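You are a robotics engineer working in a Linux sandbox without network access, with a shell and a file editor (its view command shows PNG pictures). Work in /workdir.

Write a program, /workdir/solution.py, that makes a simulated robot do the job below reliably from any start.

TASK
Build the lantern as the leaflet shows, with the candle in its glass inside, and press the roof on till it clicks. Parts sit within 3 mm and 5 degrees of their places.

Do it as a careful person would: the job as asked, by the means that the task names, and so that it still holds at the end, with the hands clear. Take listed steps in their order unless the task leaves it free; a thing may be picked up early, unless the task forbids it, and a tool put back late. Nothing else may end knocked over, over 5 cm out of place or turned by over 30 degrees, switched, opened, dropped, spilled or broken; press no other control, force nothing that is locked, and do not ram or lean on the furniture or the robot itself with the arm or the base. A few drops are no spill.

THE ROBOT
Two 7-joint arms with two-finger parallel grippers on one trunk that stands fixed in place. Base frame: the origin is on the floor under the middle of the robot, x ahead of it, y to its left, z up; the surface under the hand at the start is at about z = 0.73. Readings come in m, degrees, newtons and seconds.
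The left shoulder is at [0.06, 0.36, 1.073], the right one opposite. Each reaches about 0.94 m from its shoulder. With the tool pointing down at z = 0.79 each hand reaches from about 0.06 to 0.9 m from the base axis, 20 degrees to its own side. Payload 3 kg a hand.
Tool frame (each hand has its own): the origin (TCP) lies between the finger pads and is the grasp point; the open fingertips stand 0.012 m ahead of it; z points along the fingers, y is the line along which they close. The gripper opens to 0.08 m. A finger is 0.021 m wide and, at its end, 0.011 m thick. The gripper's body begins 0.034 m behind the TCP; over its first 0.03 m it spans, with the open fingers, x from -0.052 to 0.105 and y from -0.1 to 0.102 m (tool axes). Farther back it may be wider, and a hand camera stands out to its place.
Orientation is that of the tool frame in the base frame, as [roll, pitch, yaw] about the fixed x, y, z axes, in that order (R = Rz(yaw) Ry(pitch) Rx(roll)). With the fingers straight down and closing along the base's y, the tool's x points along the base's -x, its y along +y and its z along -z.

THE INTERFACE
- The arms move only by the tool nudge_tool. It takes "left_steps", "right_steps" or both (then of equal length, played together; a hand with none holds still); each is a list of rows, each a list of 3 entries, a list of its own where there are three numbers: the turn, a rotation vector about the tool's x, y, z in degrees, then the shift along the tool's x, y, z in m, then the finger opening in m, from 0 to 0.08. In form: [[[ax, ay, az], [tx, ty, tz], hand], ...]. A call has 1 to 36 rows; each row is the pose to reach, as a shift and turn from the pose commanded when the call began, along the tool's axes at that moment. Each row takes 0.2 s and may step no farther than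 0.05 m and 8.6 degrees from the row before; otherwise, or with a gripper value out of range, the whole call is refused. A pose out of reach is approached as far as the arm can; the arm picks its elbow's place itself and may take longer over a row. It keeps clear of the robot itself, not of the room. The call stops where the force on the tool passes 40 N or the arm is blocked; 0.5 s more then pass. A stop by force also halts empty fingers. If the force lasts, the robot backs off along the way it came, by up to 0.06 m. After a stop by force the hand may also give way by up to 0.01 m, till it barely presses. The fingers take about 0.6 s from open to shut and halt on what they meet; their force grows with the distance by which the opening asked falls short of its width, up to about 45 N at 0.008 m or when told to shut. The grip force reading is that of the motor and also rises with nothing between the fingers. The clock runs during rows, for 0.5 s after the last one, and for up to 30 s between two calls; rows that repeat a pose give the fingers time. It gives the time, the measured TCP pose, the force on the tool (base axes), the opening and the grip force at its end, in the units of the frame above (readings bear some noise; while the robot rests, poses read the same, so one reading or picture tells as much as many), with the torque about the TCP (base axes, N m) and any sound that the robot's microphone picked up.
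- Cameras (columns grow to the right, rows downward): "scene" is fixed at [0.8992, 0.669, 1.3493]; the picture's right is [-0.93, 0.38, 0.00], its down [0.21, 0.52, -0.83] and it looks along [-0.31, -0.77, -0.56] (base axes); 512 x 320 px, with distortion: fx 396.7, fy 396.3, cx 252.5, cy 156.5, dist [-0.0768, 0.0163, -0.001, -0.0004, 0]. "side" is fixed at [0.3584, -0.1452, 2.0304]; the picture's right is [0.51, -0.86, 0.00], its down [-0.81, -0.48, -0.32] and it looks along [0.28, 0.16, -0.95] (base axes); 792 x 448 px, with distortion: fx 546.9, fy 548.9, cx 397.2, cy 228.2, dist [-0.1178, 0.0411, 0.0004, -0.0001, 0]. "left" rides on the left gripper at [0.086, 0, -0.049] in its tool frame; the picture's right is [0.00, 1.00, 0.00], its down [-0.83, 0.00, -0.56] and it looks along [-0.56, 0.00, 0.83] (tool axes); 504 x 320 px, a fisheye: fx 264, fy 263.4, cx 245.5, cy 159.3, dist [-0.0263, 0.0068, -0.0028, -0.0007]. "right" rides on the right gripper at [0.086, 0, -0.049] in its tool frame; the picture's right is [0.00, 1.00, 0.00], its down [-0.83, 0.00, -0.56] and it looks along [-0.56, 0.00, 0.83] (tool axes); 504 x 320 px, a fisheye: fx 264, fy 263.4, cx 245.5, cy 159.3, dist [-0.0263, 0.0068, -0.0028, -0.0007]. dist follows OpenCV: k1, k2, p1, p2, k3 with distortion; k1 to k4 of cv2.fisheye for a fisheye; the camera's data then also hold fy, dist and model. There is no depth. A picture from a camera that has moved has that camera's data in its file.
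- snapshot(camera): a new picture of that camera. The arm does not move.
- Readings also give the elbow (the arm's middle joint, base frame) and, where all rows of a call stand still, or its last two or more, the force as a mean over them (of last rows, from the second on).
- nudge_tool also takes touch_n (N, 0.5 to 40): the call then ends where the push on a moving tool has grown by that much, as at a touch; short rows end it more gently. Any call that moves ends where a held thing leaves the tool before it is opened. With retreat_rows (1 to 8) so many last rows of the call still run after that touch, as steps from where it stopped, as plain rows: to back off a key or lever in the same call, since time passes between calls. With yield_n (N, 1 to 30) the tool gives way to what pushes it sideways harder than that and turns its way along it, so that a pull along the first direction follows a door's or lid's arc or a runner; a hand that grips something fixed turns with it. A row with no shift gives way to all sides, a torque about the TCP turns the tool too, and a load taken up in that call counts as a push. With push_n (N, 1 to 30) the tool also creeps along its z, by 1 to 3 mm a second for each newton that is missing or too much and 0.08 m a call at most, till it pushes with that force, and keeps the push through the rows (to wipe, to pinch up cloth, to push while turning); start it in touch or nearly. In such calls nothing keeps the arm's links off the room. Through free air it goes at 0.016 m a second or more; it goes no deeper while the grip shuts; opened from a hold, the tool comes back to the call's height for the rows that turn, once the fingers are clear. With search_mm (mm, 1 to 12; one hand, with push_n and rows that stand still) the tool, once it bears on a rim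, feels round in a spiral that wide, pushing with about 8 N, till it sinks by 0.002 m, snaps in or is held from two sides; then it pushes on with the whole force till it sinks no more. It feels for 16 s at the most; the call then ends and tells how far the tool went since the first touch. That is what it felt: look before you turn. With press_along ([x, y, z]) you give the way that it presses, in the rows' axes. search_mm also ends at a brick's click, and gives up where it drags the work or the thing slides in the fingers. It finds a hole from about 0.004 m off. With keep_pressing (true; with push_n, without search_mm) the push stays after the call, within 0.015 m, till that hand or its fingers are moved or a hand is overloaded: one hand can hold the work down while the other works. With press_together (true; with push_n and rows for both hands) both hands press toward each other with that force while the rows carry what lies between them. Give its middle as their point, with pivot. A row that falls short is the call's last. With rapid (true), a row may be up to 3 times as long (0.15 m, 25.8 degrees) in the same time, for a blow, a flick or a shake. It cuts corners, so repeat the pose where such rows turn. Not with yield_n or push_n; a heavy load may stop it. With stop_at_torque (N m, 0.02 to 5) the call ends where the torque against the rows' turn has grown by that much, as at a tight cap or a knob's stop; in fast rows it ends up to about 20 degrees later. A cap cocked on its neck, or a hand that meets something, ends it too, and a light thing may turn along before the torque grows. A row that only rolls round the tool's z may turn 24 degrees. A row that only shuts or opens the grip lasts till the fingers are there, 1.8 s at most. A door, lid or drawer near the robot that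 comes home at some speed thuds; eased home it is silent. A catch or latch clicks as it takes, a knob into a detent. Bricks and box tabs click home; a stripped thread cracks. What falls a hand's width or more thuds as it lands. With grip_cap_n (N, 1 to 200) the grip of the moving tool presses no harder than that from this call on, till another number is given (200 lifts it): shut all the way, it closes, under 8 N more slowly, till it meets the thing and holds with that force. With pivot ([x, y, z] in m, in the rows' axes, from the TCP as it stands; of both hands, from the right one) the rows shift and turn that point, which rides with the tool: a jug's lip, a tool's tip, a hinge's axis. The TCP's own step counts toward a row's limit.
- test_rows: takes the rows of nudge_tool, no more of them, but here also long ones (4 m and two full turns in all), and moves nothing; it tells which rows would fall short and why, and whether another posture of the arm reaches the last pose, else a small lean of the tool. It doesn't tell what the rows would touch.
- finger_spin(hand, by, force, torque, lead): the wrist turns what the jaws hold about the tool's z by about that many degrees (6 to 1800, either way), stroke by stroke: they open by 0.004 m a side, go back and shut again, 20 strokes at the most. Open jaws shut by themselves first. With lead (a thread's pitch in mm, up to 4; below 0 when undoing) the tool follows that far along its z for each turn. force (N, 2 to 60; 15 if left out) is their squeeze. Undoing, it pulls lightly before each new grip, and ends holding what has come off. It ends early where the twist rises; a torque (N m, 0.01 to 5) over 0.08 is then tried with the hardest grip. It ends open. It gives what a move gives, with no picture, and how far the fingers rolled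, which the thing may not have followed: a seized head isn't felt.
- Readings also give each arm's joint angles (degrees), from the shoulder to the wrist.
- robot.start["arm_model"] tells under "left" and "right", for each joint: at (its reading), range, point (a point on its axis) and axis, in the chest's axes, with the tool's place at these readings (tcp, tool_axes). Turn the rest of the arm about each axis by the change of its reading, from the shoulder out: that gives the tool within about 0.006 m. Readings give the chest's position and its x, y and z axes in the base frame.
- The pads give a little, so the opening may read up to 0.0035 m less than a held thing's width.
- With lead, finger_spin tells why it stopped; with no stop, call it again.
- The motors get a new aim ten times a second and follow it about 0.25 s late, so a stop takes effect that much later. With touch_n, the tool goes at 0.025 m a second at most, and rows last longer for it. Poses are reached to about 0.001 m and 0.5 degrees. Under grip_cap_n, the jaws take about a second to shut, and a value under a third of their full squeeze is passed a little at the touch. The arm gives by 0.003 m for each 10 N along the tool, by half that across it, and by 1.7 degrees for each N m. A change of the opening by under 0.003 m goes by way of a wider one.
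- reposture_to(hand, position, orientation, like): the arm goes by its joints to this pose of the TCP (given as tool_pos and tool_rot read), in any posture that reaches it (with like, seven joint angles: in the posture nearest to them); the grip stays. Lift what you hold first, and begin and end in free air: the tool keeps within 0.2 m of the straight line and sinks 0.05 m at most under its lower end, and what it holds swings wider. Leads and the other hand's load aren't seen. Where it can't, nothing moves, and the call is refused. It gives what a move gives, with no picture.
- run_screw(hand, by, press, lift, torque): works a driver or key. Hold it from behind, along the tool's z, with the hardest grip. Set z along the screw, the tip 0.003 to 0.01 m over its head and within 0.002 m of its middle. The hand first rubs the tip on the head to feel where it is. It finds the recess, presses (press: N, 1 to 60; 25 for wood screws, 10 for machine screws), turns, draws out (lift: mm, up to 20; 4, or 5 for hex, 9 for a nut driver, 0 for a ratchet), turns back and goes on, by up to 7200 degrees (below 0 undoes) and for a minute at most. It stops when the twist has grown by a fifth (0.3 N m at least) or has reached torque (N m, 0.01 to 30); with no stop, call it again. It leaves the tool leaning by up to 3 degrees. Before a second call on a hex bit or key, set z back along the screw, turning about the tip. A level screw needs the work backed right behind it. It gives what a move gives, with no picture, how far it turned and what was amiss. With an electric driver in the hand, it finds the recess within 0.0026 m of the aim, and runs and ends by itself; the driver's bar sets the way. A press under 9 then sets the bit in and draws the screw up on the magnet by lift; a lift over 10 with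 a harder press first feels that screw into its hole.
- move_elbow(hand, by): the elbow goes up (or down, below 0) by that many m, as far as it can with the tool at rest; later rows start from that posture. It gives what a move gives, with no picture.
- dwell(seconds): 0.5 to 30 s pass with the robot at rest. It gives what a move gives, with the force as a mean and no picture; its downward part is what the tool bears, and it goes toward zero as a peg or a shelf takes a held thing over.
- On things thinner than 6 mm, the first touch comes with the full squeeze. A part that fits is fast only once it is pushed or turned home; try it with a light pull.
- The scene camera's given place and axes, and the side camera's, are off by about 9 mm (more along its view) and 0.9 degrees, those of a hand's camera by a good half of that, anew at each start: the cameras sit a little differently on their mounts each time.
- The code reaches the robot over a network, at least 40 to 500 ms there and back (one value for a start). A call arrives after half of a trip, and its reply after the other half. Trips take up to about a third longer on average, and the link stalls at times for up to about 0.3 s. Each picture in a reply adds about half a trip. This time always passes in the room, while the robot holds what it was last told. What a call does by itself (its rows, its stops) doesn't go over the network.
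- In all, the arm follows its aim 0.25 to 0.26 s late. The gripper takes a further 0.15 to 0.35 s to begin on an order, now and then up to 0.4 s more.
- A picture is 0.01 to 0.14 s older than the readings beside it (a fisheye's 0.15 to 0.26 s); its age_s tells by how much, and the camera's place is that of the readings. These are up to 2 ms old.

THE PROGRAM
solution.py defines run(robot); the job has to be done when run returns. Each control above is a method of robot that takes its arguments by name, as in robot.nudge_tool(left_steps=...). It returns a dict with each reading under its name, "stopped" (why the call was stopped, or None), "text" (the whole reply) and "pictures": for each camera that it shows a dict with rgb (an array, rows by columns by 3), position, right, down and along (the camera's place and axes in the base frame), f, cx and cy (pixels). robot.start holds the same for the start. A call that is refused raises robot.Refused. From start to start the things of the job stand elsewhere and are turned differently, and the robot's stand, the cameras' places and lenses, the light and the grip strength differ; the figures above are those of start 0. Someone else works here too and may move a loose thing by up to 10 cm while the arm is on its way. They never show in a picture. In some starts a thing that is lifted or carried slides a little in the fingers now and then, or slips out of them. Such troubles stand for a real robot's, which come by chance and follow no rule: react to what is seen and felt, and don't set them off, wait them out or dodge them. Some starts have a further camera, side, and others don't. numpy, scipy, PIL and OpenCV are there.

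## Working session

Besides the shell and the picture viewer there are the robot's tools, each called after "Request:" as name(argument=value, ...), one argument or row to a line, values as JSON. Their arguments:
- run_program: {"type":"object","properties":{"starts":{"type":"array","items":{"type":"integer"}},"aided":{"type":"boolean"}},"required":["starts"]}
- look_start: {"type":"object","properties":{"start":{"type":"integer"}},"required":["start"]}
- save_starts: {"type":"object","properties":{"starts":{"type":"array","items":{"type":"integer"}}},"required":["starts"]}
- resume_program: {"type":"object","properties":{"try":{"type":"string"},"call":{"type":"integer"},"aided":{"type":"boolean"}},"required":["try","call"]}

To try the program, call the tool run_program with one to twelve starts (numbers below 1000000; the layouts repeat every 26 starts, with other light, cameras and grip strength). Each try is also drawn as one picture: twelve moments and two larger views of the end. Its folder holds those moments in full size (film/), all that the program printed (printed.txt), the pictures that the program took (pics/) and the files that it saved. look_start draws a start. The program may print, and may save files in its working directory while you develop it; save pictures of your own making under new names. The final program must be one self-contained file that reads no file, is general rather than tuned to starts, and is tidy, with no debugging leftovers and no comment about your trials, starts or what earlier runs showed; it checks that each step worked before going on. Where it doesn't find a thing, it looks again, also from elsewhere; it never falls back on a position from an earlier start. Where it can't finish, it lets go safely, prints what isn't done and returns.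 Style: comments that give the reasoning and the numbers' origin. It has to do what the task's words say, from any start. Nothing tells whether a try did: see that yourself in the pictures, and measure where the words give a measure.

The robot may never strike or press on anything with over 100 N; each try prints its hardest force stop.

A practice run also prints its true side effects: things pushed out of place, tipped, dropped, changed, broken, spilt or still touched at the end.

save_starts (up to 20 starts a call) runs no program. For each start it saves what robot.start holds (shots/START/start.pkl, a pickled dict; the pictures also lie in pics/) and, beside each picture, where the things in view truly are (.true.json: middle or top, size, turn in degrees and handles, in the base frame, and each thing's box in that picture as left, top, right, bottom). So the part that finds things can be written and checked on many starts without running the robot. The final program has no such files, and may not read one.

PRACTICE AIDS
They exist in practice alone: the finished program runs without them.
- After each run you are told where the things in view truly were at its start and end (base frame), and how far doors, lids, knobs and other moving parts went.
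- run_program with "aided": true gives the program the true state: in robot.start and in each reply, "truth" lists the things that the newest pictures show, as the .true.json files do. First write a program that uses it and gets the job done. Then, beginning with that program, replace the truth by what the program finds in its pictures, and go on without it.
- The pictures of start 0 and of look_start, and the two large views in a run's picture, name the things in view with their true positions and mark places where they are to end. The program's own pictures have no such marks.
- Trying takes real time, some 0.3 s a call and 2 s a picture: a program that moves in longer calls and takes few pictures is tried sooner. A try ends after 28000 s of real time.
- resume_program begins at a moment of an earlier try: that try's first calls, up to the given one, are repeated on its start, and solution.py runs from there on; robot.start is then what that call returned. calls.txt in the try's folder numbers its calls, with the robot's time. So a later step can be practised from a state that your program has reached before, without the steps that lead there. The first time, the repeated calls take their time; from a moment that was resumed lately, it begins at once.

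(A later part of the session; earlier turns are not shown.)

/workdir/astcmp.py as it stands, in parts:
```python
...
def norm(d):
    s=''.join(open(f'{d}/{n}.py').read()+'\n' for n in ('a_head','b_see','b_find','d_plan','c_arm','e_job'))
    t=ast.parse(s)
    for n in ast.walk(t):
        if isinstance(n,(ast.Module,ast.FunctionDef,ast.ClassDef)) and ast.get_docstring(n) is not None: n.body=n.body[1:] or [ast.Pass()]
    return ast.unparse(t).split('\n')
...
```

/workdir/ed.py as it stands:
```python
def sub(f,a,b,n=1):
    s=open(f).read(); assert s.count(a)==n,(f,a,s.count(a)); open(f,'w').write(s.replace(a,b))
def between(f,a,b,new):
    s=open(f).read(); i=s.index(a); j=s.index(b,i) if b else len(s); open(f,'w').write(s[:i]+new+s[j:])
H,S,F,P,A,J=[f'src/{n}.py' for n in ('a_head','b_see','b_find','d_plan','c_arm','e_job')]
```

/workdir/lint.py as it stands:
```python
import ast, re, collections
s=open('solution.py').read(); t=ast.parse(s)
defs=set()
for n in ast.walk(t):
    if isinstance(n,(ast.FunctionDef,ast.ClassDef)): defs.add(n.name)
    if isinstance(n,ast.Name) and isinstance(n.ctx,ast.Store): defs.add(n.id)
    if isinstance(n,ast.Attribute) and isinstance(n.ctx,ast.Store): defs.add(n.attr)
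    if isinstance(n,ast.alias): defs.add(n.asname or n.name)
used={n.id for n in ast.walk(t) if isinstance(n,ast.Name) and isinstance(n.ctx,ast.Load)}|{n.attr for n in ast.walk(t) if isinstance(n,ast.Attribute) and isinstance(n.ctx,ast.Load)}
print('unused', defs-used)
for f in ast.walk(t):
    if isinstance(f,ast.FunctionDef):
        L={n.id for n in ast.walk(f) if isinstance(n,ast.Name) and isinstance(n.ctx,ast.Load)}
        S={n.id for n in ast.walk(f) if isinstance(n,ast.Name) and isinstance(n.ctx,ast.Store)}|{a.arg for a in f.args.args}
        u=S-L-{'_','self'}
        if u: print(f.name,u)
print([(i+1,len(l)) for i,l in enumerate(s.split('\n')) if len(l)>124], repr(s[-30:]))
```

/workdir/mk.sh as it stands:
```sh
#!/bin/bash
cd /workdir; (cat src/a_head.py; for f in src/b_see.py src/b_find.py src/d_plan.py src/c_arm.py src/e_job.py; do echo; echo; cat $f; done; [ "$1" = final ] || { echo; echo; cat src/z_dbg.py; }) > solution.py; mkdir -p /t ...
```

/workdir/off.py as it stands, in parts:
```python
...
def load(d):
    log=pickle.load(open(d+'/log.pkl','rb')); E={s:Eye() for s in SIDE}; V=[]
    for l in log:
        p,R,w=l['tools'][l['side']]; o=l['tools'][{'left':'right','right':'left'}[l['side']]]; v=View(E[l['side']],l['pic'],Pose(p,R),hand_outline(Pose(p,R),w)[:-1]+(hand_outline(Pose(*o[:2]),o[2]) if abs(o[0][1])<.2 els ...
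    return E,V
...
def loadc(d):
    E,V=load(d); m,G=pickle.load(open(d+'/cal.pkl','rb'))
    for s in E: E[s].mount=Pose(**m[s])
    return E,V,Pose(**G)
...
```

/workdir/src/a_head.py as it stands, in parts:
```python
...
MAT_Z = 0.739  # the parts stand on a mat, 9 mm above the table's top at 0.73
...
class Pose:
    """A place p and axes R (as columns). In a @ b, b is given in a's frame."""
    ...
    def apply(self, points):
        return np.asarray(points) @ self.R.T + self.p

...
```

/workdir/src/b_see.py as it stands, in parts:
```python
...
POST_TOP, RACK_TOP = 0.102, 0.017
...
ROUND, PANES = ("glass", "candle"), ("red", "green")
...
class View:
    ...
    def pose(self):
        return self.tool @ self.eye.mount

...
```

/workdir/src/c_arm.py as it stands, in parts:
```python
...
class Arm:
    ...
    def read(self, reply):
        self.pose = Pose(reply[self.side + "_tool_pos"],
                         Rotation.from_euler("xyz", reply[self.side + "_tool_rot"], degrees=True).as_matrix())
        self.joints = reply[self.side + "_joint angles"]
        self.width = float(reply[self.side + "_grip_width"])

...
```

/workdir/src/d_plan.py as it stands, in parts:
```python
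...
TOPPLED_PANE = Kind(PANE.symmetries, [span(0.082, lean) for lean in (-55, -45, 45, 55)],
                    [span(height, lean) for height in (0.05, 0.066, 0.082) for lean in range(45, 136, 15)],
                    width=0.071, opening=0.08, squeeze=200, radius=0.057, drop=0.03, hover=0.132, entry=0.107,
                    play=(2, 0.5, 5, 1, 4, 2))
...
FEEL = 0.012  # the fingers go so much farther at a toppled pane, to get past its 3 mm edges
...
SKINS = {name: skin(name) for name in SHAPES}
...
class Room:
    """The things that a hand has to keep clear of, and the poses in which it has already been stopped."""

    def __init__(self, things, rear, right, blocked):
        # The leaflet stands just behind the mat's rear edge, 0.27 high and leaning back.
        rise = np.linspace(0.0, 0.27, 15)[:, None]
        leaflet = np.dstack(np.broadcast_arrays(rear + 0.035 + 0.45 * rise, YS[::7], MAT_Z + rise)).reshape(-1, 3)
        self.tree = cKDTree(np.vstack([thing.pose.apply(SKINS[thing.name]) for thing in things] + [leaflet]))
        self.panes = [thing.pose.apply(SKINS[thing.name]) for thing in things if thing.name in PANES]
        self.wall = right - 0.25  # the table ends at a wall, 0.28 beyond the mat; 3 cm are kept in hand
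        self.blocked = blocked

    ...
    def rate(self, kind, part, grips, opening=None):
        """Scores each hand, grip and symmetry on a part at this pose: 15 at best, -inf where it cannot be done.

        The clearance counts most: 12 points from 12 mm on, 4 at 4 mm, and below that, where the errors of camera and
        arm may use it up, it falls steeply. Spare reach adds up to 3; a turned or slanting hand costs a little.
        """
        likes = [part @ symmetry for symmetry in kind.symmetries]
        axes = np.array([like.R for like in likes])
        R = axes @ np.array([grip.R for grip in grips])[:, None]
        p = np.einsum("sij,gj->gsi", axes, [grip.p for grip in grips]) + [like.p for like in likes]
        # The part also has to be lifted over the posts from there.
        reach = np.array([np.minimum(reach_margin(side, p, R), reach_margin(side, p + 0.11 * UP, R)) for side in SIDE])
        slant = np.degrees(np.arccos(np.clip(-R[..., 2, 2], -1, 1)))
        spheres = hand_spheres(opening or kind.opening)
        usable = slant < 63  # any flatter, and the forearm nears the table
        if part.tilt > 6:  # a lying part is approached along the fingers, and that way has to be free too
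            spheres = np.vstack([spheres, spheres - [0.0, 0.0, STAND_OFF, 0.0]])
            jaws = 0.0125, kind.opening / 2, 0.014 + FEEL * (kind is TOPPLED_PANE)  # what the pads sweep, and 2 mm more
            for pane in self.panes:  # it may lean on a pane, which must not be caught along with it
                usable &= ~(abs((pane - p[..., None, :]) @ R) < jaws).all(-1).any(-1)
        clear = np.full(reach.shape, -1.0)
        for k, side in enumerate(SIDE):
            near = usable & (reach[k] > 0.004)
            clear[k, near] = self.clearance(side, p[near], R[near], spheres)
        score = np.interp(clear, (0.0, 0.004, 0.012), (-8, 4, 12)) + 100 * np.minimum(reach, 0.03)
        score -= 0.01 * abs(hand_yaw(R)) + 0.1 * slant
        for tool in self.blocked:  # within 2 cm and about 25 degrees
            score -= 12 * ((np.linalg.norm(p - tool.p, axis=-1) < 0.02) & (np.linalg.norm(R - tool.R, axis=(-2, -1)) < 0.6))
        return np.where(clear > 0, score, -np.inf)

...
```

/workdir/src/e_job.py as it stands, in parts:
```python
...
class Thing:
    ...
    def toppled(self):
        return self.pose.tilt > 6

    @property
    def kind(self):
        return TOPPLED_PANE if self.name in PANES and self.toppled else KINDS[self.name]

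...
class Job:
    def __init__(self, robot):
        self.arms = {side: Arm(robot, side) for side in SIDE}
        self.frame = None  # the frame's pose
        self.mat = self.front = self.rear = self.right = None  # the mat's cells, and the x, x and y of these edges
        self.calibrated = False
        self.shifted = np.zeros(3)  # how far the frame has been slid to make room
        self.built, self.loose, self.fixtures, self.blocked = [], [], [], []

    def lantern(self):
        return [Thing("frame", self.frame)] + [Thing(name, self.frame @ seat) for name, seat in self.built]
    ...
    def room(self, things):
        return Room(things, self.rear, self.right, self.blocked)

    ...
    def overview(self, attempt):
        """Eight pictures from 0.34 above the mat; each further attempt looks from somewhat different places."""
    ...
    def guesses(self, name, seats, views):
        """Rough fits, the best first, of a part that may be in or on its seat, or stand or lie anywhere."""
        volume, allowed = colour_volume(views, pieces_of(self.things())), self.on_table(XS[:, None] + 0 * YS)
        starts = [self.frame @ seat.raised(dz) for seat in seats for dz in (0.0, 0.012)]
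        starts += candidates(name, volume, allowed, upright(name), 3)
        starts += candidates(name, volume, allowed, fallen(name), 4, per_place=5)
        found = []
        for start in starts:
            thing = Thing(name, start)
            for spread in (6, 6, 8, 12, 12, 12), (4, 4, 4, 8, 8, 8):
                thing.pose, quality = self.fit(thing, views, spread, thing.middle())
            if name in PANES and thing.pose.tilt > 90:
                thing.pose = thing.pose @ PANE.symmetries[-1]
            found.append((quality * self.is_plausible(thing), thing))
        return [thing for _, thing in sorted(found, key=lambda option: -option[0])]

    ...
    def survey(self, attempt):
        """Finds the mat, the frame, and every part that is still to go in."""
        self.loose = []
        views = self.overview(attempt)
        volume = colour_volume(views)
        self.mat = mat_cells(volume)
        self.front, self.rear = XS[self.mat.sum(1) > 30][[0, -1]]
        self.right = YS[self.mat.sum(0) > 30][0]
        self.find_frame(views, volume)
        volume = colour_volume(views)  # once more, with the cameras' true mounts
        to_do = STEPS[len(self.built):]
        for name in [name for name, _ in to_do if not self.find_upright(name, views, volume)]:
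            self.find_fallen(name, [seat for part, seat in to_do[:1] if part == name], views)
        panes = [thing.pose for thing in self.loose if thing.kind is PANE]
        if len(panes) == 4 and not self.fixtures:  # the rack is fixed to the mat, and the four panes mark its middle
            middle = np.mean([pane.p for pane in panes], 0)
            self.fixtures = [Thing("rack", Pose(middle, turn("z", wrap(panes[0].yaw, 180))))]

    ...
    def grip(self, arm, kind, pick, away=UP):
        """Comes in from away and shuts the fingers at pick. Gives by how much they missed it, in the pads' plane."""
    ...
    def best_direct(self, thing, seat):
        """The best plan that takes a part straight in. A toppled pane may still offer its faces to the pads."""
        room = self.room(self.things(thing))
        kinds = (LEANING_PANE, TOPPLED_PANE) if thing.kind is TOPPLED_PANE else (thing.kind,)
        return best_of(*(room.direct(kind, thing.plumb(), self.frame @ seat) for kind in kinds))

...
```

Request:
run_program(
  starts=[57,60,80,83],
  aided=true,
)

```text
start 57: the program ran to its end; ended at 1767 s after 874 calls; force stops 0; side effects: none; picture: runs/038_start57/film.png
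truly, at the start (base frame, m): amber votive glass middle [0.637, -0.32, 0.759], turned 177.0 degrees; striped votive candle middle [0.845, -0.25, 0.77], turned -1.0 degrees; lantern pane middle [0.715, 0.267, 0.783], turned 0.0 degrees; lantern pane middle [0.715, 0.167, 0.783], turned 0.0 degrees; lantern pane middle [0.715, 0.217, 0.783], turned 0.0 degrees; lantern pane middle [0.715, 0.117, 0.783], turned 0.0 degrees; lantern roof middle [0.823, 0.003, 0.77], turned 96.0 degrees; lantern frame middle [0.68, -0.02, 0.79], turned -90.0 degrees; lantern board middle [0.735, -0.02, 0.743], turned -90.0 degrees
truly, at the end (base frame, m): amber votive glass middle [0.637, -0.32, 0.759], turned 177.0 degrees; striped votive candle middle [0.845, -0.25, 0.77], turned -1.0 degrees; lantern pane middle [0.641, -0.02, 0.795], turned -90.0 degrees; lantern pane middle [0.68, 0.019, 0.795], turned -180.0 degrees; lantern pane middle [0.719, -0.02, 0.795], turned 90.0 degrees; lantern pane middle [0.679, -0.059, 0.795], turned 0.0 degrees; lantern roof middle [0.812, -0.049, 0.77], turned 95.0 degrees; lantern frame middle [0.68, -0.02, 0.79], turned -90.0 degrees; lantern board middle [0.735, -0.02, 0.743], turned -90.0 degrees; lantern leaflet middle [1.032, -0.034, 0.863], turned -90.0 degrees; carousel board middle [0.87, -0.05, 0.537], turned -90.0 degrees
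  ! 86 heard: thud
  DROP 86 5
  @ 86 Looking again: the part has slipped from the left hand
  fallen red [627.2,163.1,750.2]y0.0t0.0 79 normal z 0.98
  > 134 insert red[584.8,173.4,741.5]y79.6t78.7 left s8.0 pick y167 l46 put y0 [718.9,-19.9,780.5]y90.1t0.0 
  unwind 184 left [  1.  -2.   0. 156.   0.  27. -12.] [ -3.  -3.   2. 156.   0.  27.  -1.] [460. 370. 880.]
  DROP 222 2
  @ 222 Looking again: the part has slipped from the left hand
  fallen red [716.0,219.9,758.5]y0.0t0.0 89 normal z 1.0
  > 270 insert red[716.6,175.4,758.1]y-179.2t89.5 left s7.0 pick y-89 l34 put y-180 [640.8,-19.8,780.5]y90.0t0.0 
  ! 348 heard: thud
  DROP 348 7
  @ 348 Looking again: the part has slipped from the left hand
  fallen green [707.0,54.5,774.8]y0.0t0.0 39 normal z 0.63
  > 396 insert green[706.0,82.3,740.1]y0.9t38.8 left s11.1 pick y-89 l6 put y-90 [680.0,-58.9,780.4]y-0.0t0.0 
  DROP 476 4
  @ 476 Looking again: the part has slipped from the left hand
  fallen green [796.4,106.9,750.7]y0.0t0.0 77 normal z 0.98
  > 524 set_aside green[839.5,111.8,741.1]y-85.2t77.5 left s-12.5 pick y-174 l3 put y130 [671.4,-150.9,740.5]y40.0t90.0
  @ 536 Looking again: the part is not firmly in the left hand
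  fallen green [796.5,106.8,750.6]y0.0t0.0 78 normal z 0.98
  > 590 set_aside roof[822.7,3.2,739.0]y5.7t0.0 right s6.3 pick y-159 l20 put y-75 [805.0,-110.0,739.0]y0.0t0.0
  @ 607 Looking again: the roof is no longer where it was
  unwind 618 right [ -2.  -3.   0. 156.   0.  27.   1.] [  6.  -3.  -8. 156.  -1.  26.  -1.] [ 460. -370.  880.]
  unwind 646 right [ -2.  -3.   0. 156.   0.  27.   2.] [ 11.  -3. -12. 156.  -2.  27.  -0.] [ 460. -370.  880.]
  fallen green [796.5,106.8,750.7]y0.0t0.0 77 normal z 0.98
  > 666 set_aside green[839.6,111.6,741.0]y-85.2t77.5 left s-5.2 pick y-174 l3 put y130 [671.4,-150.9,740.5]y40.0t90.0
  unwind 713 left [ -2.  -4.   0. 156.   0.  28.   1.] [  8.  -3.  -9. 156.  -1.  27.  -0.] [460. 370. 880.]
  > 745 set_aside green[727.6,-215.8,740.3]y-139.5t89.9 right s7.5 pick y-50 l0 put y-30 [708.5,-222.2,740.5]y-120.0t90.0
  > 811 insert green[632.0,-177.5,740.5]y59.8t90.0 right s10.9 pick y-30 l35 put y90 [680.0,19.0,780.4]y-0.1t0.0 
enough
t 1767.0 cpu 872

start 60: the program ran to its end; ended at 1203 s after 629 calls; force stops 0; side effects: none; picture: runs/038_start60/film.png
truly, at the start (base frame, m): amber votive glass middle [0.682, -0.337, 0.759], turned -70.0 degrees; striped votive candle middle [0.865, -0.047, 0.77], turned -113.0 degrees; lantern pane middle [0.715, 0.267, 0.783], turned 0.0 degrees; lantern pane middle [0.715, 0.167, 0.783], turned 0.0 degrees; lantern pane middle [0.715, 0.217, 0.783], turned 0.0 degrees; lantern pane middle [0.715, 0.117, 0.783], turned 0.0 degrees; lantern roof middle [0.839, -0.204, 0.77], turned -89.0 degrees; lantern frame middle [0.68, -0.02, 0.79], turned -90.0 degrees
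truly, at the end (base frame, m): amber votive glass middle [0.682, -0.337, 0.759], turned -70.0 degrees; striped votive candle middle [0.865, -0.047, 0.77], turned -113.0 degrees; lantern pane middle [0.641, -0.02, 0.795], turned -90.0 degrees; lantern pane middle [0.68, 0.019, 0.795], turned -180.0 degrees; lantern pane middle [0.719, -0.019, 0.795], turned 90.0 degrees; lantern pane middle [0.68, -0.059, 0.795], turned 0.0 degrees; lantern roof middle [0.839, -0.204, 0.77], turned -89.0 degrees; lantern frame middle [0.68, -0.02, 0.79], turned -90.0 degrees; lantern board middle [0.735, -0.02, 0.743], turned -90.0 degrees; lantern leaflet middle [1.018, 0.034, 0.863], turned -92.0 degrees
  DROP 88 3
  @ 88 Looking again: the part has slipped from the left hand
  fallen red [710.4,189.4,792.4]y0.0t0.0 37 normal z 0.61
  > 136 insert red[713.9,216.3,757.0]y-1.9t37.5 left s7.7 pick y-93 l8 put y-0 [718.9,-20.1,780.5]y90.0t0.0 
  ! 207 heard: thud
  DROP 207 7
  @ 207 Looking again: the part has slipped from the left hand
  fallen red [702.8,210.9,758.9]y0.0t0.0 89 normal z 1.0
  > 255 insert red[702.8,166.4,758.3]y-179.1t89.2 left s7.1 pick y-90 l34 put y-180 [640.7,-20.1,780.5]y90.2t0.0 
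  unwind 314 left [ -2.  -3.   0. 156.   0.  27.   1.] [  2.  -3.  -4. 156.  -0.  27.  -2.] [460. 370. 880.]
  ! 355 heard: thud
  DROP 355 7
  @ 355 Looking again: the part has slipped from the left hand
  fallen green [708.0,39.2,773.8]y0.0t0.0 15 normal z 0.25
  > 382 slide_frame 
  @ 382 Looking again: no hand can get at the green pane
  fallen green [705.9,50.5,777.5]y0.0t0.0 32 normal z 0.53
  > 429 insert green[704.5,74.2,739.8]y2.3t32.2 left s12.8 pick y-87 l13 put y-90 [679.7,-59.0,780.5]y0.2t0.0 
  ! 510 heard: thud
  DROP 510 4
  @ 510 Looking again: the part has slipped from the left hand
  fallen green [715.0,111.4,758.6]y0.0t0.0 90 normal z 1.0
  > 558 insert green[714.8,66.9,758.3]y-179.9t89.6 left s4.9 pick y90 l35 put y-90 [679.4,18.9,780.4]y0.2t0.0 
enough
t 1202.2 cpu 490

start 80: the program ran to its end; ended at 2180 s after 1055 calls; force stops 0; side effects: none; picture: runs/038_start80/film.png
truly, at the start (base frame, m): amber votive glass middle [0.809, -0.023, 0.759], turned 24.0 degrees; striped votive candle middle [0.642, -0.151, 0.77], turned -64.0 degrees; lantern pane middle [0.715, 0.267, 0.783], turned 0.0 degrees; lantern pane middle [0.715, 0.167, 0.783], turned 0.0 degrees; lantern pane middle [0.715, 0.217, 0.783], turned 0.0 degrees; lantern pane middle [0.715, 0.117, 0.783], turned 0.0 degrees; lantern roof middle [0.789, -0.224, 0.77], turned -144.0 degrees; lantern frame middle [0.68, -0.02, 0.79], turned -90.0 degrees; lantern board middle [0.735, -0.02, 0.743], turned -90.0 degrees
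truly, at the end (base frame, m): amber votive glass middle [0.808, -0.023, 0.759], turned 24.0 degrees; striped votive candle middle [0.641, -0.151, 0.77], turned -63.0 degrees; lantern pane middle [0.639, -0.024, 0.795], turned -90.0 degrees; lantern pane middle [0.677, 0.016, 0.795], turned 1.0 degrees; lantern pane middle [0.717, -0.022, 0.795], turned 90.0 degrees; lantern pane middle [0.678, -0.062, 0.795], turned -180.0 degrees; lantern roof middle [0.788, -0.224, 0.77], turned -144.0 degrees; lantern frame middle [0.678, -0.023, 0.79], turned -89.0 degrees; lantern board middle [0.734, -0.02, 0.743], turned -90.0 degrees; lantern leaflet middle [1.012, -0.012, 0.863], turned -88.0 degrees
d pane
  fallen red [692.9,70.5,752.1]y0.0t0.0 74 normal z 0.96
  > 205 slide_frame 
  @ 205 Looking again: no hand can get at the red pane
  unwind 224 left [ -1.  -3.   0. 156.   0.  26.   1.] [  7.  -3.  -9. 156.  -1.  26.  -0.] [460. 370. 880.]
  fallen red [692.8,70.7,752.4]y0.0t0.0 74 normal z 0.96
  > 257 slide_frame 
  > 257 slide_frame right s10.7 pick y-0 l0 put y-0 [13.0,7.5,0.0]y0.0t0.0
  > 277 set_aside red[692.8,27.9,740.1]y-179.2t73.9 right s4.2 pick y90 l16 put y90 [655.0,-245.5,740.5]y0.0t90.0
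  > 354 insert red[655.1,-334.1,740.5]y-179.6t89.9 right s9.9 pick y-90 l35 put y-0 [733.0,-56.1,780.5]y89.8t0.0 
  > 418 slide_frame left s15.0 pick y-1 l0 put y-0 [-13.0,34.5,-0.0]y0.0t0.0
  DROP 456 4
  @ 456 Looking again: the part has slipped from the left hand
  fallen red [725.5,223.7,758.7]y0.0t0.0 88 normal z 1.0
  > 504 insert red[723.1,268.2,757.2]y2.5t88.2 left s6.0 pick y-87 l37 put y179 [640.8,-22.2,780.5]y89.1t0.0 
  ! 517 stopped in row 8 (left hand): the held thing left the tool; the commanded pose is now the measured one
  @ 517 Looking again: the part has slipped from the left hand
  fallen red [723.3,261.7,758.7]y0.0t0.0 90 normal z 1.0
  > 567 insert red[721.7,306.2,758.6]y1.7t90.0 left s8.5 pick y92 l35 put y-1 [639.8,-22.8,780.5]y89.3t0.0 
  unwind 616 left [ 31.  18.   0. 114.   0.  17. 114.] [100.  47. -67. 123.  12.  -3.  45.] [ 628.  -22. 1000.]
  unwind 621 left [  0.  -3.   0. 156.   0.  27.  -7.] [  4.  -3.  -6. 156.  -1.  27.  -1.] [460. 370. 880.]
  DROP 665 2
  @ 665 Looking again: the part has slipped from the left hand
  fallen green [712.9,69.4,756.4]y0.0t0.0 84 normal z 0.99
  > 713 slide_frame right s6.9 pick y89 l0 put y90 [36.4,-21.0,0.0]y0.0t0.0
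  > 737 set_aside green[712.4,25.1,752.0]y179.8t84.3 right s3.9 pick y89 l6 put y90 [685.0,-260.5,740.5]y0.0t90.0
  @ 741 Looking again: the green pane is no longer where it was
  unwind 746 right [ -2.  -3.   0. 156.   0.  27.  -0.] [  5.  -3.  -7. 156.  -1.  27.  -1.] [ 460. -370.  880.]
  fallen green [712.4,69.5,752.5]y0.0t0.0 74 normal z 0.96
  > 792 slide_frame 
  > 792 set_aside green[712.3,26.8,740.1]y-179.7t73.9 right s3.5 pick y90 l1 put y90 [655.0,-245.5,740.5]y0.0t90.0
  > 868 insert green[656.2,-242.6,740.5]y-0.2t90.1 right s9.9 pick y-90 l35 put y90 [714.2,-82.9,780.4]y-0.1t0.0 
  > 940 slide_frame left s14.1 pick y-90 l0 put y-90 [-36.4,21.0,-0.0]y0.0t0.0
  DROP 981 3
  @ 981 Looking again: the part has slipped from the left hand
enough
t 2179.8 cpu 973

start 83: the program ran to its end; ended at 1635 s after 753 calls; force stops 0; side effects: none; picture: runs/038_start83/film.png
truly, at the start (base frame, m): amber votive glass middle [0.637, -0.32, 0.759], turned 177.0 degrees; striped votive candle middle [0.845, -0.25, 0.77], turned -1.0 degrees; lantern pane middle [0.715, 0.267, 0.783], turned 0.0 degrees; lantern pane middle [0.715, 0.167, 0.783], turned 0.0 degrees; lantern pane middle [0.715, 0.217, 0.783], turned 0.0 degrees; lantern pane middle [0.715, 0.117, 0.783], turned 0.0 degrees; lantern roof middle [0.823, 0.003, 0.77], turned 96.0 degrees; lantern frame middle [0.68, -0.02, 0.79], turned -90.0 degrees
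truly, at the end (base frame, m): amber votive glass middle [0.637, -0.32, 0.759], turned 177.0 degrees; striped votive candle middle [0.845, -0.25, 0.77], turned -1.0 degrees; lantern pane middle [0.641, -0.02, 0.795], turned -90.0 degrees; lantern pane middle [0.709, 0.115, 0.801], turned 0.0 degrees; lantern pane middle [0.719, -0.019, 0.795], turned 91.0 degrees; lantern pane middle [0.715, 0.112, 0.783], turned 0.0 degrees; lantern roof middle [0.823, 0.003, 0.77], turned 96.0 degrees; lantern frame middle [0.68, -0.02, 0.79], turned -90.0 degrees
  ! 85 heard: thud
  DROP 85 5
  @ 85 Looking again: the part has slipped from the left hand
  fallen red [714.7,189.7,789.8]y0.0t0.0 38 normal z 0.61
  > 133 insert red[714.7,217.0,754.7]y-0.9t37.9 left s12.3 pick y-91 l7 put y0 [718.8,-19.8,780.5]y90.1t0.0 
  DROP 211 4
  @ 211 Looking again: the part has slipped from the left hand
  fallen red [715.7,223.3,758.2]y0.0t0.0 90 normal z 1.0
  > 259 insert red[715.4,267.8,757.9]y0.5t89.6 left s5.9 pick y-90 l35 put y-180 [640.7,-20.0,780.5]y90.2t0.0 
  ! 345 heard: thud
  DROP 345 7
  @ 345 Looking again: the part has slipped from the left hand
  unwind 362 left [ -2.  -3.   0. 156.   0.  27.   0.] [  3.  -3.  -4. 156.  -0.  27.  -1.] [460. 370. 880.]
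  @ 394 Looking again: the green pane is not to be seen
  fallen green [709.4,115.3,801.1]y0.0t0.0 7 normal z 0.12
  @ 470 Looking again: the green pane is not to be seen
  @ 520 Looking again: the green pane is not to be seen
  fallen green [709.1,115.0,801.1]y0.0t0.0 7 normal z 0.12
  @ 570 Looking again: the green pane is not to be seen
  @ 620 Looking again: the green pane is not to be seen
  unwind 640 left [ -2.  -3.   0. 156.   0.  27.   0.] [  9.  -3. -11. 156.  -1.  27.  -0.] [460. 370. 880.]
  fallen green [709.2,115.1,801.1]y0.0t0.0 7 normal z 0.12
  @ 698 Looking again: the green pane is not to be seen
  @ 748 Looking again: the green pane is not to be seen
Not in place: green pane, green pane, glass, candle, roof
t 1634.9 cpu 1055
```

```bash
cd /workdir; cat > /tmp/e3.py <<'EOF'
from ed import *
sub(J,'''        self.built, self.loose, self.fixtures, self.blocked = [], [], [], []
''','''        self.built, self.loose, self.fixtures, self.blocked = [], [], [], []
        self.earlier = []  # what the last few looks over the table showed
''')
sub(J,'''        """Rough fits, the best first, of a part that may be in or on its seat, or stand or lie anywhere."""''',
'''        """Rough fits, the best first, of a part that may be in or on its seat, stand or lie anywhere, or be where it was
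        but now mostly hidden."""''')
sub(J,'''        found = []
        for start in starts:
            thing = Thing(name, start)
            for spread in (6''','''        starts += [thing.pose for thing in self.earlier if thing.name == name]
        found = []
        for start in starts:
            thing = Thing(name, start)
            for spread in (6''')
sub(J,'''        self.loose = []
        views = self.overview(attempt)''','''        self.earlier, self.loose = self.earlier[-12:] + self.loose, []
        views = self.overview(attempt)''')
EOF
PYTHONPATH=. python /tmp/e3.py; ./mk.sh final; python lint.py; awk '/== survey/{n++} n>=4 && n<=5' runs/038_start83/trace.txt | grep -E "shot|== |fit green" | cut -c1-200 | awk '/fit green/ && !/q0.[5-9]/ {next} {print}' | head -90
```

```text
1437 solution.py
unused {'__init__', '_', '__matmul__'}
candidates {'score'}
[] 'nd its roof has clicked on.")\n'
== survey 634.1 1
    shot 57 left 
    shot 58 left 
    shot 59 left 
    shot 60 left 
    shot 61 right 
    shot 62 right 
    shot 63 right 
    shot 64 right 
   fit green 8 (4, 4, 4, 6, 6, 6) [718.0,115.0,739.0]y0.0t0.0 -> [715.6,113.4,755.2]y-0.3t3.4 q0.52 err [ 4.6 -3.4 -1.4] 0.4s
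   fit green 8 (3, 3, 3, 6, 6, 4) [715.6,113.4,755.2]y-0.3t3.4 -> [711.1,115.1,755.9]y-0.6t3.7 q0.63 err [ 0.8 -2.5 -0.7] 0.4s
    shot 65 right 
    shot 66 right 
    shot 67 right 
    shot 68 right 
== add_part 723.7 green 
== let_go 723.7
== survey 723.7 2
    shot 69 left 
    shot 70 left 
    shot 71 left 
    shot 72 left 
    shot 73 right 
    shot 74 right 
    shot 75 right 
    shot 76 right 
   fit green 8 (6, 6, 8, 12, 12, 12) [718.0,115.0,739.0]y0.0t0.0 -> [710.0,114.3,756.3]y-0.2t2.8 q0.66 err [ 0.4 -2.8 -0.2] 0.5s
   fit green 8 (4, 4, 4, 8, 8, 8) [710.0,114.3,756.3]y-0.2t2.8 -> [710.0,112.9,756.4]y-0.2t2.0 q0.63 err [ 0.5 -3.6 -0.1] 0.5s
   fit green 8 (6, 6, 8, 12, 12, 12) [715.0,131.2,756.4]y0.0t15.0 -> [709.7,121.3,757.2]y0.3t7.4 q0.71 err [0.4 0.5 0.3] 0.5s
   fit green 8 (4, 4, 4, 8, 8, 8) [709.7,121.3,757.2]y0.3t7.4 -> [709.5,120.3,757.1]y0.3t6.8 q0.68 err [0.3 0.  0.3] 0.5s
   fit green 8 (6, 6, 8, 12, 12, 12) [717.6,127.9,756.4]y-15.0t15.0 -> [709.6,121.1,757.1]y0.2t7.3 q0.72 err [0.4 0.4 0.3] 0.5s
   fit green 8 (4, 4, 4, 8, 8, 8) [709.6,121.1,757.1]y0.2t7.3 -> [709.3,117.0,756.8]y0.3t4.7 q0.66 err [ 0.1 -1.6  0.2] 0.5s
   fit green 8 (6, 6, 8, 12, 12, 12) [718.9,126.2,757.6]y-16.4t13.3 -> [711.4,113.4,755.9]y-0.9t2.7 q0.63 err [ 1.  -3.2 -0.7] 0.4s
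   fit green 8 (4, 4, 4, 8, 8, 8) [711.4,113.4,755.9]y-0.9t2.7 -> [709.9,114.3,756.5]y-0.2t2.9 q0.66 err [ 0.4 -2.9 -0. ] 0.4s
   fit green 8 (6, 6, 8, 12, 12, 12) [715.0,149.8,756.8]y0.0t30.0 -> [709.8,123.7,757.7]y0.5t9.0 q0.68 err [0.5 1.8 0.6] 0.4s
   fit green 8 (4, 4, 4, 8, 8, 8) [709.8,123.7,757.7]y0.5t9.0 -> [709.6,121.0,757.2]y0.3t7.3 q0.72 err [0.3 0.4 0.3] 0.4s
   fit green 8 (6, 6, 8, 12, 12, 12) [722.3,103.2,847.1]y68.0t159.4 -> [709.2,109.8,845.5]y-3.9t173.1 q0.64 err [0.4 0.1 0.3] 0.4s
   fit green 8 (4, 4, 4, 8, 8, 8) [709.2,109.8,845.5]y-3.9t173.1 -> [708.9,109.9,845.4]y-21.1t177.2 q0.59 err [ 0.3 -3.  -0.1] 0.4s
   fit green 8 (6, 6, 8, 12, 12, 12) [677.1,109.8,850.9]y35.0t153.4 -> [708.1,110.3,846.6]y153.8t173.1 q0.50 err [0.2 0.6 1.4] 0.4s
   fit green 8 (4, 4, 4, 8, 8, 8) [708.1,110.3,846.6]y153.8t173.1 -> [709.0,109.9,845.4]y161.1t177.2 q0.59 err [ 0.3 -2.9 -0.1] 0.4s
   fit green 8 (4, 4, 4, 8, 8, 8) [687.5,109.6,850.1]y-114.2t159.2 -> [708.7,109.8,845.7]y-33.0t177.2 q0.57 err [ 0.4 -3.1  0.3] 0.4s
   fit green 8 (6, 6, 8, 12, 12, 12) [684.3,129.8,763.1]y19.0t29.6 -> [709.4,122.8,757.4]y0.6t8.4 q0.68 err [0.2 1.3 0.4] 0.5s
   fit green 8 (4, 4, 4, 8, 8, 8) [709.4,122.8,757.4]y0.6t8.4 -> [709.6,121.0,757.2]y0.3t7.3 q0.72 err [0.3 0.4 0.3] 0.4s
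   fit green 8 (4, 4, 4, 8, 8, 8) [726.0,108.7,851.6]y100.7t164.1 -> [709.3,109.9,845.5]y-11.1t177.2 q0.58 err [ 0.5 -2.9  0. ] 0.4s
    shot 77 left 
    shot 78 left 
    shot 79 left 
    shot 80 left 
   fit green 12 (6, 6, 8, 12, 12, 12) [709.0,109.0,739.0]y0.0t0.0 -> [710.6,105.4,756.3]y-0.0t2.9 q0.54 err [ 1.4 -7.3 -0.2] 0.6s
   fit green 12 (4, 4, 4, 8, 8, 8) [710.6,105.4,756.3]y-0.0t2.9 -> [709.5,120.6,757.0]y0.1t7.0 q0.71 err [0.4 0.2 0.1] 0.7s
   fit green 12 (6, 6, 8, 12, 12, 12) [718.0,127.0,739.0]y-20.0t0.0 -> [714.6,113.5,756.4]y-0.1t2.3 q0.62 err [ 5.7 -3.3 -0.2] 0.8s
   fit green 12 (4, 4, 4, 8, 8, 8) [714.6,113.5,756.4]y-0.1t2.3 -> [709.5,115.4,756.4]y0.0t3.6 q0.64 err [ 0.3 -2.3 -0.2] 0.8s
   fit green 12 (6, 6, 8, 12, 12, 12) [715.0,131.2,756.4]y0.0t15.0 -> [708.2,116.3,756.5]y0.1t4.1 q0.64 err [-0.6 -1.9 -0.1] 0.6s
   fit green 12 (4, 4, 4, 8, 8, 8) [708.2,116.3,756.5]y0.1t4.1 -> [709.5,120.7,757.0]y0.1t7.0 q0.71 err [0.4 0.3 0.1] 0.6s
   fit green 12 (6, 6, 8, 12, 12, 12) [717.6,127.9,756.4]y-15.0t15.0 -> [714.6,113.5,756.3]y-0.1t2.4 q0.61 err [ 5.7 -3.3 -0.2] 0.6s
   fit green 12 (4, 4, 4, 8, 8, 8) [714.6,113.5,756.3]y-0.1t2.4 -> [709.4,115.5,756.4]y0.0t3.6 q0.64 err [ 0.2 -2.3 -0.2] 0.6s
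   fit green 12 (6, 6, 8, 12, 12, 12) [718.9,126.2,757.6]y-16.4t13.3 -> [709.1,118.0,756.7]y0.0t5.2 q0.65 err [ 0.1 -1.1  0. ] 0.7s
   fit green 12 (4, 4, 4, 8, 8, 8) [709.1,118.0,756.7]y0.0t5.2 -> [708.6,115.9,756.5]y0.1t3.8 q0.64 err [-0.4 -2.1 -0.2] 0.7s
   fit green 12 (4, 4, 4, 8, 8, 8) [711.7,117.7,754.2]y1.4t4.9 -> [709.5,120.7,757.0]y0.1t7.0 q0.71 err [0.4 0.3 0.1] 0.7s
   fit green 12 (4, 4, 4, 8, 8, 8) [692.9,110.1,845.8]y124.0t172.3 -> [708.3,109.9,845.7]y168.5t173.0 q0.55 err [-0.2  0.3  0.6] 0.6s
   fit green 12 (6, 6, 8, 12, 12, 12) [706.0,92.8,756.4]y180.0t15.0 -> [712.2,114.0,756.2]y-179.8t3.4 q0.54 err [ 1.3 -3.  -0.4] 0.7s
   fit green 12 (4, 4, 4, 8, 8, 8) [712.2,114.0,756.2]y-179.8t3.4 -> [709.5,120.7,757.0]y-179.9t7.0 q0.71 err [0.4 0.3 0.1] 0.7s
   fit green 12 (6, 6, 8, 12, 12, 12) [709.0,92.8,756.4]y180.0t15.0 -> [709.6,107.7,756.3]y179.9t1.5 q0.58 err [ 0.5 -6.1 -0.2] 0.7s
   fit green 12 (4, 4, 4, 8, 8, 8) [709.6,107.7,756.3]y179.9t1.5 -> [709.5,120.5,756.8]y-179.8t6.9 q0.68 err [ 0.2  0.2 -0. ] 0.6s
   fit green 12 (6, 6, 8, 12, 12, 12) [715.8,84.1,756.8]y-177.9t19.1 -> [708.6,104.7,756.5]y180.0t3.5 q0.55 err [-0.4 -7.7 -0.1] 0.7s
   fit green 12 (4, 4, 4, 8, 8, 8) [708.6,104.7,756.5]y180.0t3.5 -> [708.6,115.6,756.4]y-179.9t3.7 q0.63 err [-0.3 -2.3 -0.2] 0.7s
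   fit green 12 (6, 6, 8, 12, 12, 12) [702.7,103.9,761.6]y160.6t9.2 -> [708.6,117.9,756.5]y179.3t5.3 q0.55 err [ 0.3 -1.1 -0.1] 0.7s
   fit green 12 (4, 4, 4, 8, 8, 8) [708.6,117.9,756.5]y179.3t5.3 -> [709.5,120.7,757.0]y-179.9t7.0 q0.71 err [0.4 0.3 0.1] 0.6s
   fit green 12 (4, 4, 4, 8, 8, 8) [708.4,94.3,757.7]y180.0t10.3 -> [708.7,104.4,756.4]y179.9t3.6 q0.56 err [-0.3 -7.8 -0.2] 0.7s
   fit green 12 (3, 3, 3, 6, 6, 4) [709.6,121.0,757.2]y0.3t7.3 -> [709.6,120.8,757.0]y0.1t7.1 q0.71 err [0.4 0.3 0.1] 0.6s
   fit green 12 (3, 3, 3, 6, 6, 4) [709.5,120.7,757.0]y0.1t7.0 -> [709.5,120.8,757.0]y0.1t7.1 q0.71 err [0.4 0.3 0.1] 0.6s
   fit green 12 (3, 3, 3, 6, 6, 4) [709.5,120.7,757.0]y-179.9t7.0 -> [709.5,120.8,757.0]y-179.9t7.1 q0.71 err [0.4 0.3 0.1] 0.6s
   fit green 12 (3, 3, 3, 6, 6, 4) [709.5,120.7,757.0]y-179.9t7.0 -> [709.5,120.8,757.0]y-179.9t7.1 q0.71 err [0.4 0.3 0.1] 0.6s
    shot 81 right 
    shot 82 right 
    shot 83 right 
    shot 84 right 
== add_part 912.4 green 
== let_go 912.4
```

```bash
cd /workdir; cat > /tmp/e4.py <<'EOF'
from ed import *
sub(J,'''        return self.pose.tilt > 6

''','''        """Whether it lies or leans, as a pane must that has come down on top of the rack."""
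        return self.pose.tilt > 6 or self.name in PANES and self.pose.p[2] > MAT_Z + RACK_TOP - 0.003

''')
sub(J,'''        return Room(things, self.rear, self.right, self.blocked)''','''        panes = [thing for thing in things if thing.name in PANES and thing in self.loose]
        return Room(things, panes, self.rear, self.right, self.blocked)''')
sub(P,'''    """The things that a hand has to keep clear of, and the poses in which it has already been stopped."""

    def __init__(self, things, rear, right, blocked):''','''    """The things that a hand has to keep clear of, the loose panes among them, and the poses in which it has failed."""

    def __init__(self, things, panes, rear, right, blocked):''')
sub(P,'''        self.panes = [thing.pose.apply(SKINS[thing.name]) for thing in things if thing.name in PANES]
''','''        self.panes = [pane.pose.apply(SKINS[pane.name]) for pane in panes]
''')
between(P,'''            jaws = 0.0125''','''        clear = np.full(reach.shape''','''        jaws = 0.0125, kind.opening / 2, 0.014 + FEEL * (kind is TOPPLED_PANE)  # what the pads sweep, and 2 mm more
        for pane in self.panes:  # a pane that leans on the part, or bears it, must not be caught along with it
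            if np.linalg.norm(pane - part.p, axis=1).min() < 0.1:
                usable &= ~(abs((pane - p[..., None, :]) @ R) < jaws).all(-1).any(-1)
''')
EOF
PYTHONPATH=. python /tmp/e4.py; cat ed.py; sed -n '/def rate/,/def access/p' src/d_plan.py; ./mk.sh final; python lint.py; grep -n "== survey\|shot" runs/038_start83/trace.txt | grep -A1 survey | cut -c1-60 | head -40
```

```text
def sub(f,a,b,n=1):
    s=open(f).read(); assert s.count(a)==n,(f,a,s.count(a)); open(f,'w').write(s.replace(a,b))
def between(f,a,b,new):
    s=open(f).read(); i=s.index(a); j=s.index(b,i) if b else len(s); open(f,'w').write(s[:i]+new+s[j:])
H,S,F,P,A,J=[f'src/{n}.py' for n in ('a_head','b_see','b_find','d_plan','c_arm','e_job')]
    def rate(self, kind, part, grips, opening=None):
        """Scores each hand, grip and symmetry on a part at this pose: 15 at best, -inf where it cannot be done.

        The clearance counts most: 12 points from 12 mm on, 4 at 4 mm, and below that, where the errors of camera and
        arm may use it up, it falls steeply. Spare reach adds up to 3; a turned or slanting hand costs a little.
        """
        likes = [part @ symmetry for symmetry in kind.symmetries]
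        axes = np.array([like.R for like in likes])
        R = axes @ np.array([grip.R for grip in grips])[:, None]
        p = np.einsum("sij,gj->gsi", axes, [grip.p for grip in grips]) + [like.p for like in likes]
        # The part also has to be lifted over the posts from there.
        reach = np.array([np.minimum(reach_margin(side, p, R), reach_margin(side, p + 0.11 * UP, R)) for side in SIDE])
        slant = np.degrees(np.arccos(np.clip(-R[..., 2, 2], -1, 1)))
        spheres = hand_spheres(opening or kind.opening)
        usable = slant < 63  # any flatter, and the forearm nears the table
        if part.tilt > 6:  # a lying part is approached along the fingers, and that way has to be free too
            spheres = np.vstack([spheres, spheres - [0.0, 0.0, STAND_OFF, 0.0]])
        jaws = 0.0125, kind.opening / 2, 0.014 + FEEL * (kind is TOPPLED_PANE)  # what the pads sweep, and 2 mm more
        for pane in self.panes:  # a pane that leans on the part, or bears it, must not be caught along with it
            if np.linalg.norm(pane - part.p, axis=1).min() < 0.1:
                usable &= ~(abs((pane - p[..., None, :]) @ R) < jaws).all(-1).any(-1)
        clear = np.full(reach.shape, -1.0)
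        for k, side in enumerate(SIDE):
            near = usable & (reach[k] > 0.004)
            clear[k, near] = self.clearance(side, p[near], R[near], spheres)
        score = np.interp(clear, (0.0, 0.004, 0.012), (-8, 4, 12)) + 100 * np.minimum(reach, 0.03)
        score -= 0.01 * abs(hand_yaw(R)) + 0.1 * slant
        for tool in self.blocked:  # within 2 cm and about 25 degrees
            score -= 12 * ((np.linalg.norm(p - tool.p, axis=-1) < 0.02) & (np.linalg.norm(R - tool.R, axis=(-2, -1)) < 0.6))
        return np.where(clear > 0, score, -np.inf)

    def access(self, kind, part):
1440 solution.py
unused {'__init__', '__matmul__', '_'}
candidates {'score'}
[] 'nd its roof has clicked on.")\n'
3:== survey 0 0
7:    shot 0 left 
--
125:== survey 145.9 1
128:    shot 17 left 
--
404:== survey 386.7 1
407:    shot 37 left 
--
686:== survey 634.1 1
689:    shot 57 left 
--
860:== survey 723.7 2
868:    shot 69 left 
--
1181:== survey 912.4 3
1189:    shot 85 left 
--
1359:== survey 1035.6 4
1367:    shot 97 left 
--
1538:== survey 1159.2 5
1546:    shot 109 left 
--
1716:== survey 1282.8 6
1724:    shot 121 left 
--
2037:== survey 1473.7 7
2045:    shot 137 left 
```

```bash
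cd /workdir; sed -i 's/axis=1).min() < 0.1:/axis=1).min() < 0.12:/' src/d_plan.py; cat > t24.py <<'EOF'
exec(open('off.py').read()+open('src/c_arm.py').read()+open('src/e_job.py').read())
STEPS = STEPS[2:6] + STEPS[:2] + STEPS[6:]
E,V,F=loadc('runs/038_start83')
def ps(p): return f"{np.round(p.p*1e3, 1).tolist()}y{p.yaw:.1f}t{p.tilt:.1f}"
class Mock(Job):
    def __init__(s,k):
        s.frame=F; s.calibrated=True; s.shifted=np.zeros(3); s.built=STEPS[:2]; s.blocked=[]; s.k=k; s.earlier=[]
        s.fixtures=[Thing('rack',Pose([.715,.192,MAT_Z]))]; s.loose=[Thing('green',Pose([.715,.117,MAT_Z]))]
    def overview(s,a): return V[s.k:s.k+8]
    def close_ups(s,p): return V[s.k+8:s.k+12]
k=int(sys.argv[1]); m=Mock(k); t=time.time(); m.survey(0)
o=[f"{k} {time.time()-t:.0f}s"]
for th in m.loose:
    if th.name=='green':
        P=m.best_direct(th,STEPS[2][1]); o.append(f"  {ps(th.pose)} {th.toppled} "+(f"{P.side} {P.score:.1f} h{P.grip.p[2]*1e3:.0f} {'span' if P.kind is TOPPLED_PANE else 'pinch'}" if P.side else 'NONE'))
print('\n'.join(o))
EOF
nproc; for k in 57 69 85 97; do timeout 570 python t24.py $k & done; wait
```

```text
2bash:  5290 Killed                     timeout 570 python t24.py $k
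```

```bash
cd /workdir; python - <<'EOF'
s=open('t24.py').read()
s=s.replace("E,V,F=loadc('runs/038_start83')","""k=int(sys.argv[1]); log=pickle.load(open('runs/038_start83/log.pkl','rb'))[k:k+12]; import os; os.makedirs(f'/tmp/l{k}',exist_ok=True); pickle.dump(log,open(f'/tmp/l{k}/log.pkl','wb')); os.system(f'cp runs/038_start83/cal.pkl /tmp/l{k}/'); E,V,F=loadc(f'/tmp/l{k}')""").replace("m=Mock(k)","m=Mock(0)")
open('t24.py','w').write(s)
EOF
free -m; (timeout 280 python t24.py 57; timeout 280 python t24.py 85) & (timeout 280 python t24.py 69; timeout 280 python t24.py 97); wait
```

```text
               total        used        free      shared  buff/cache   available
Mem:            3987         264        3825          13          43        3723
Swap:              0           0           0
57 213s
  [709.2, 120.1, 756.8]y0.5t6.7 True left 14.3 h87 pinch
  [714.3, 112.8, 739.0]y-3.5t0.1 False NONE
69 216s
  [709.5, 120.8, 757.0]y0.1t7.1 True left 14.3 h87 pinch
  [714.6, 111.6, 739.0]y-1.0t0.6 False NONE
85 107s
  [714.5, 114.0, 755.7]y-0.7t4.7 True left 14.5 h87 pinch
  [714.9, 121.8, 739.3]y-2.3t7.4 True NONE
97 191s
  [709.3, 120.5, 757.0]y0.3t6.9 True left 14.3 h87 pinch
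  [714.5, 113.5, 739.0]y-4.9t0.1 False NONE
```

```bash
cd /workdir; ./mk.sh final; python lint.py; rm -rf old/src_039; cp -r src old/src_039; cp solution.py old/final_039.py
```

```text
1440 solution.py
unused {'_', '__init__', '__matmul__'}
candidates {'score'}
[] 'nd its roof has clicked on.")\n'
```

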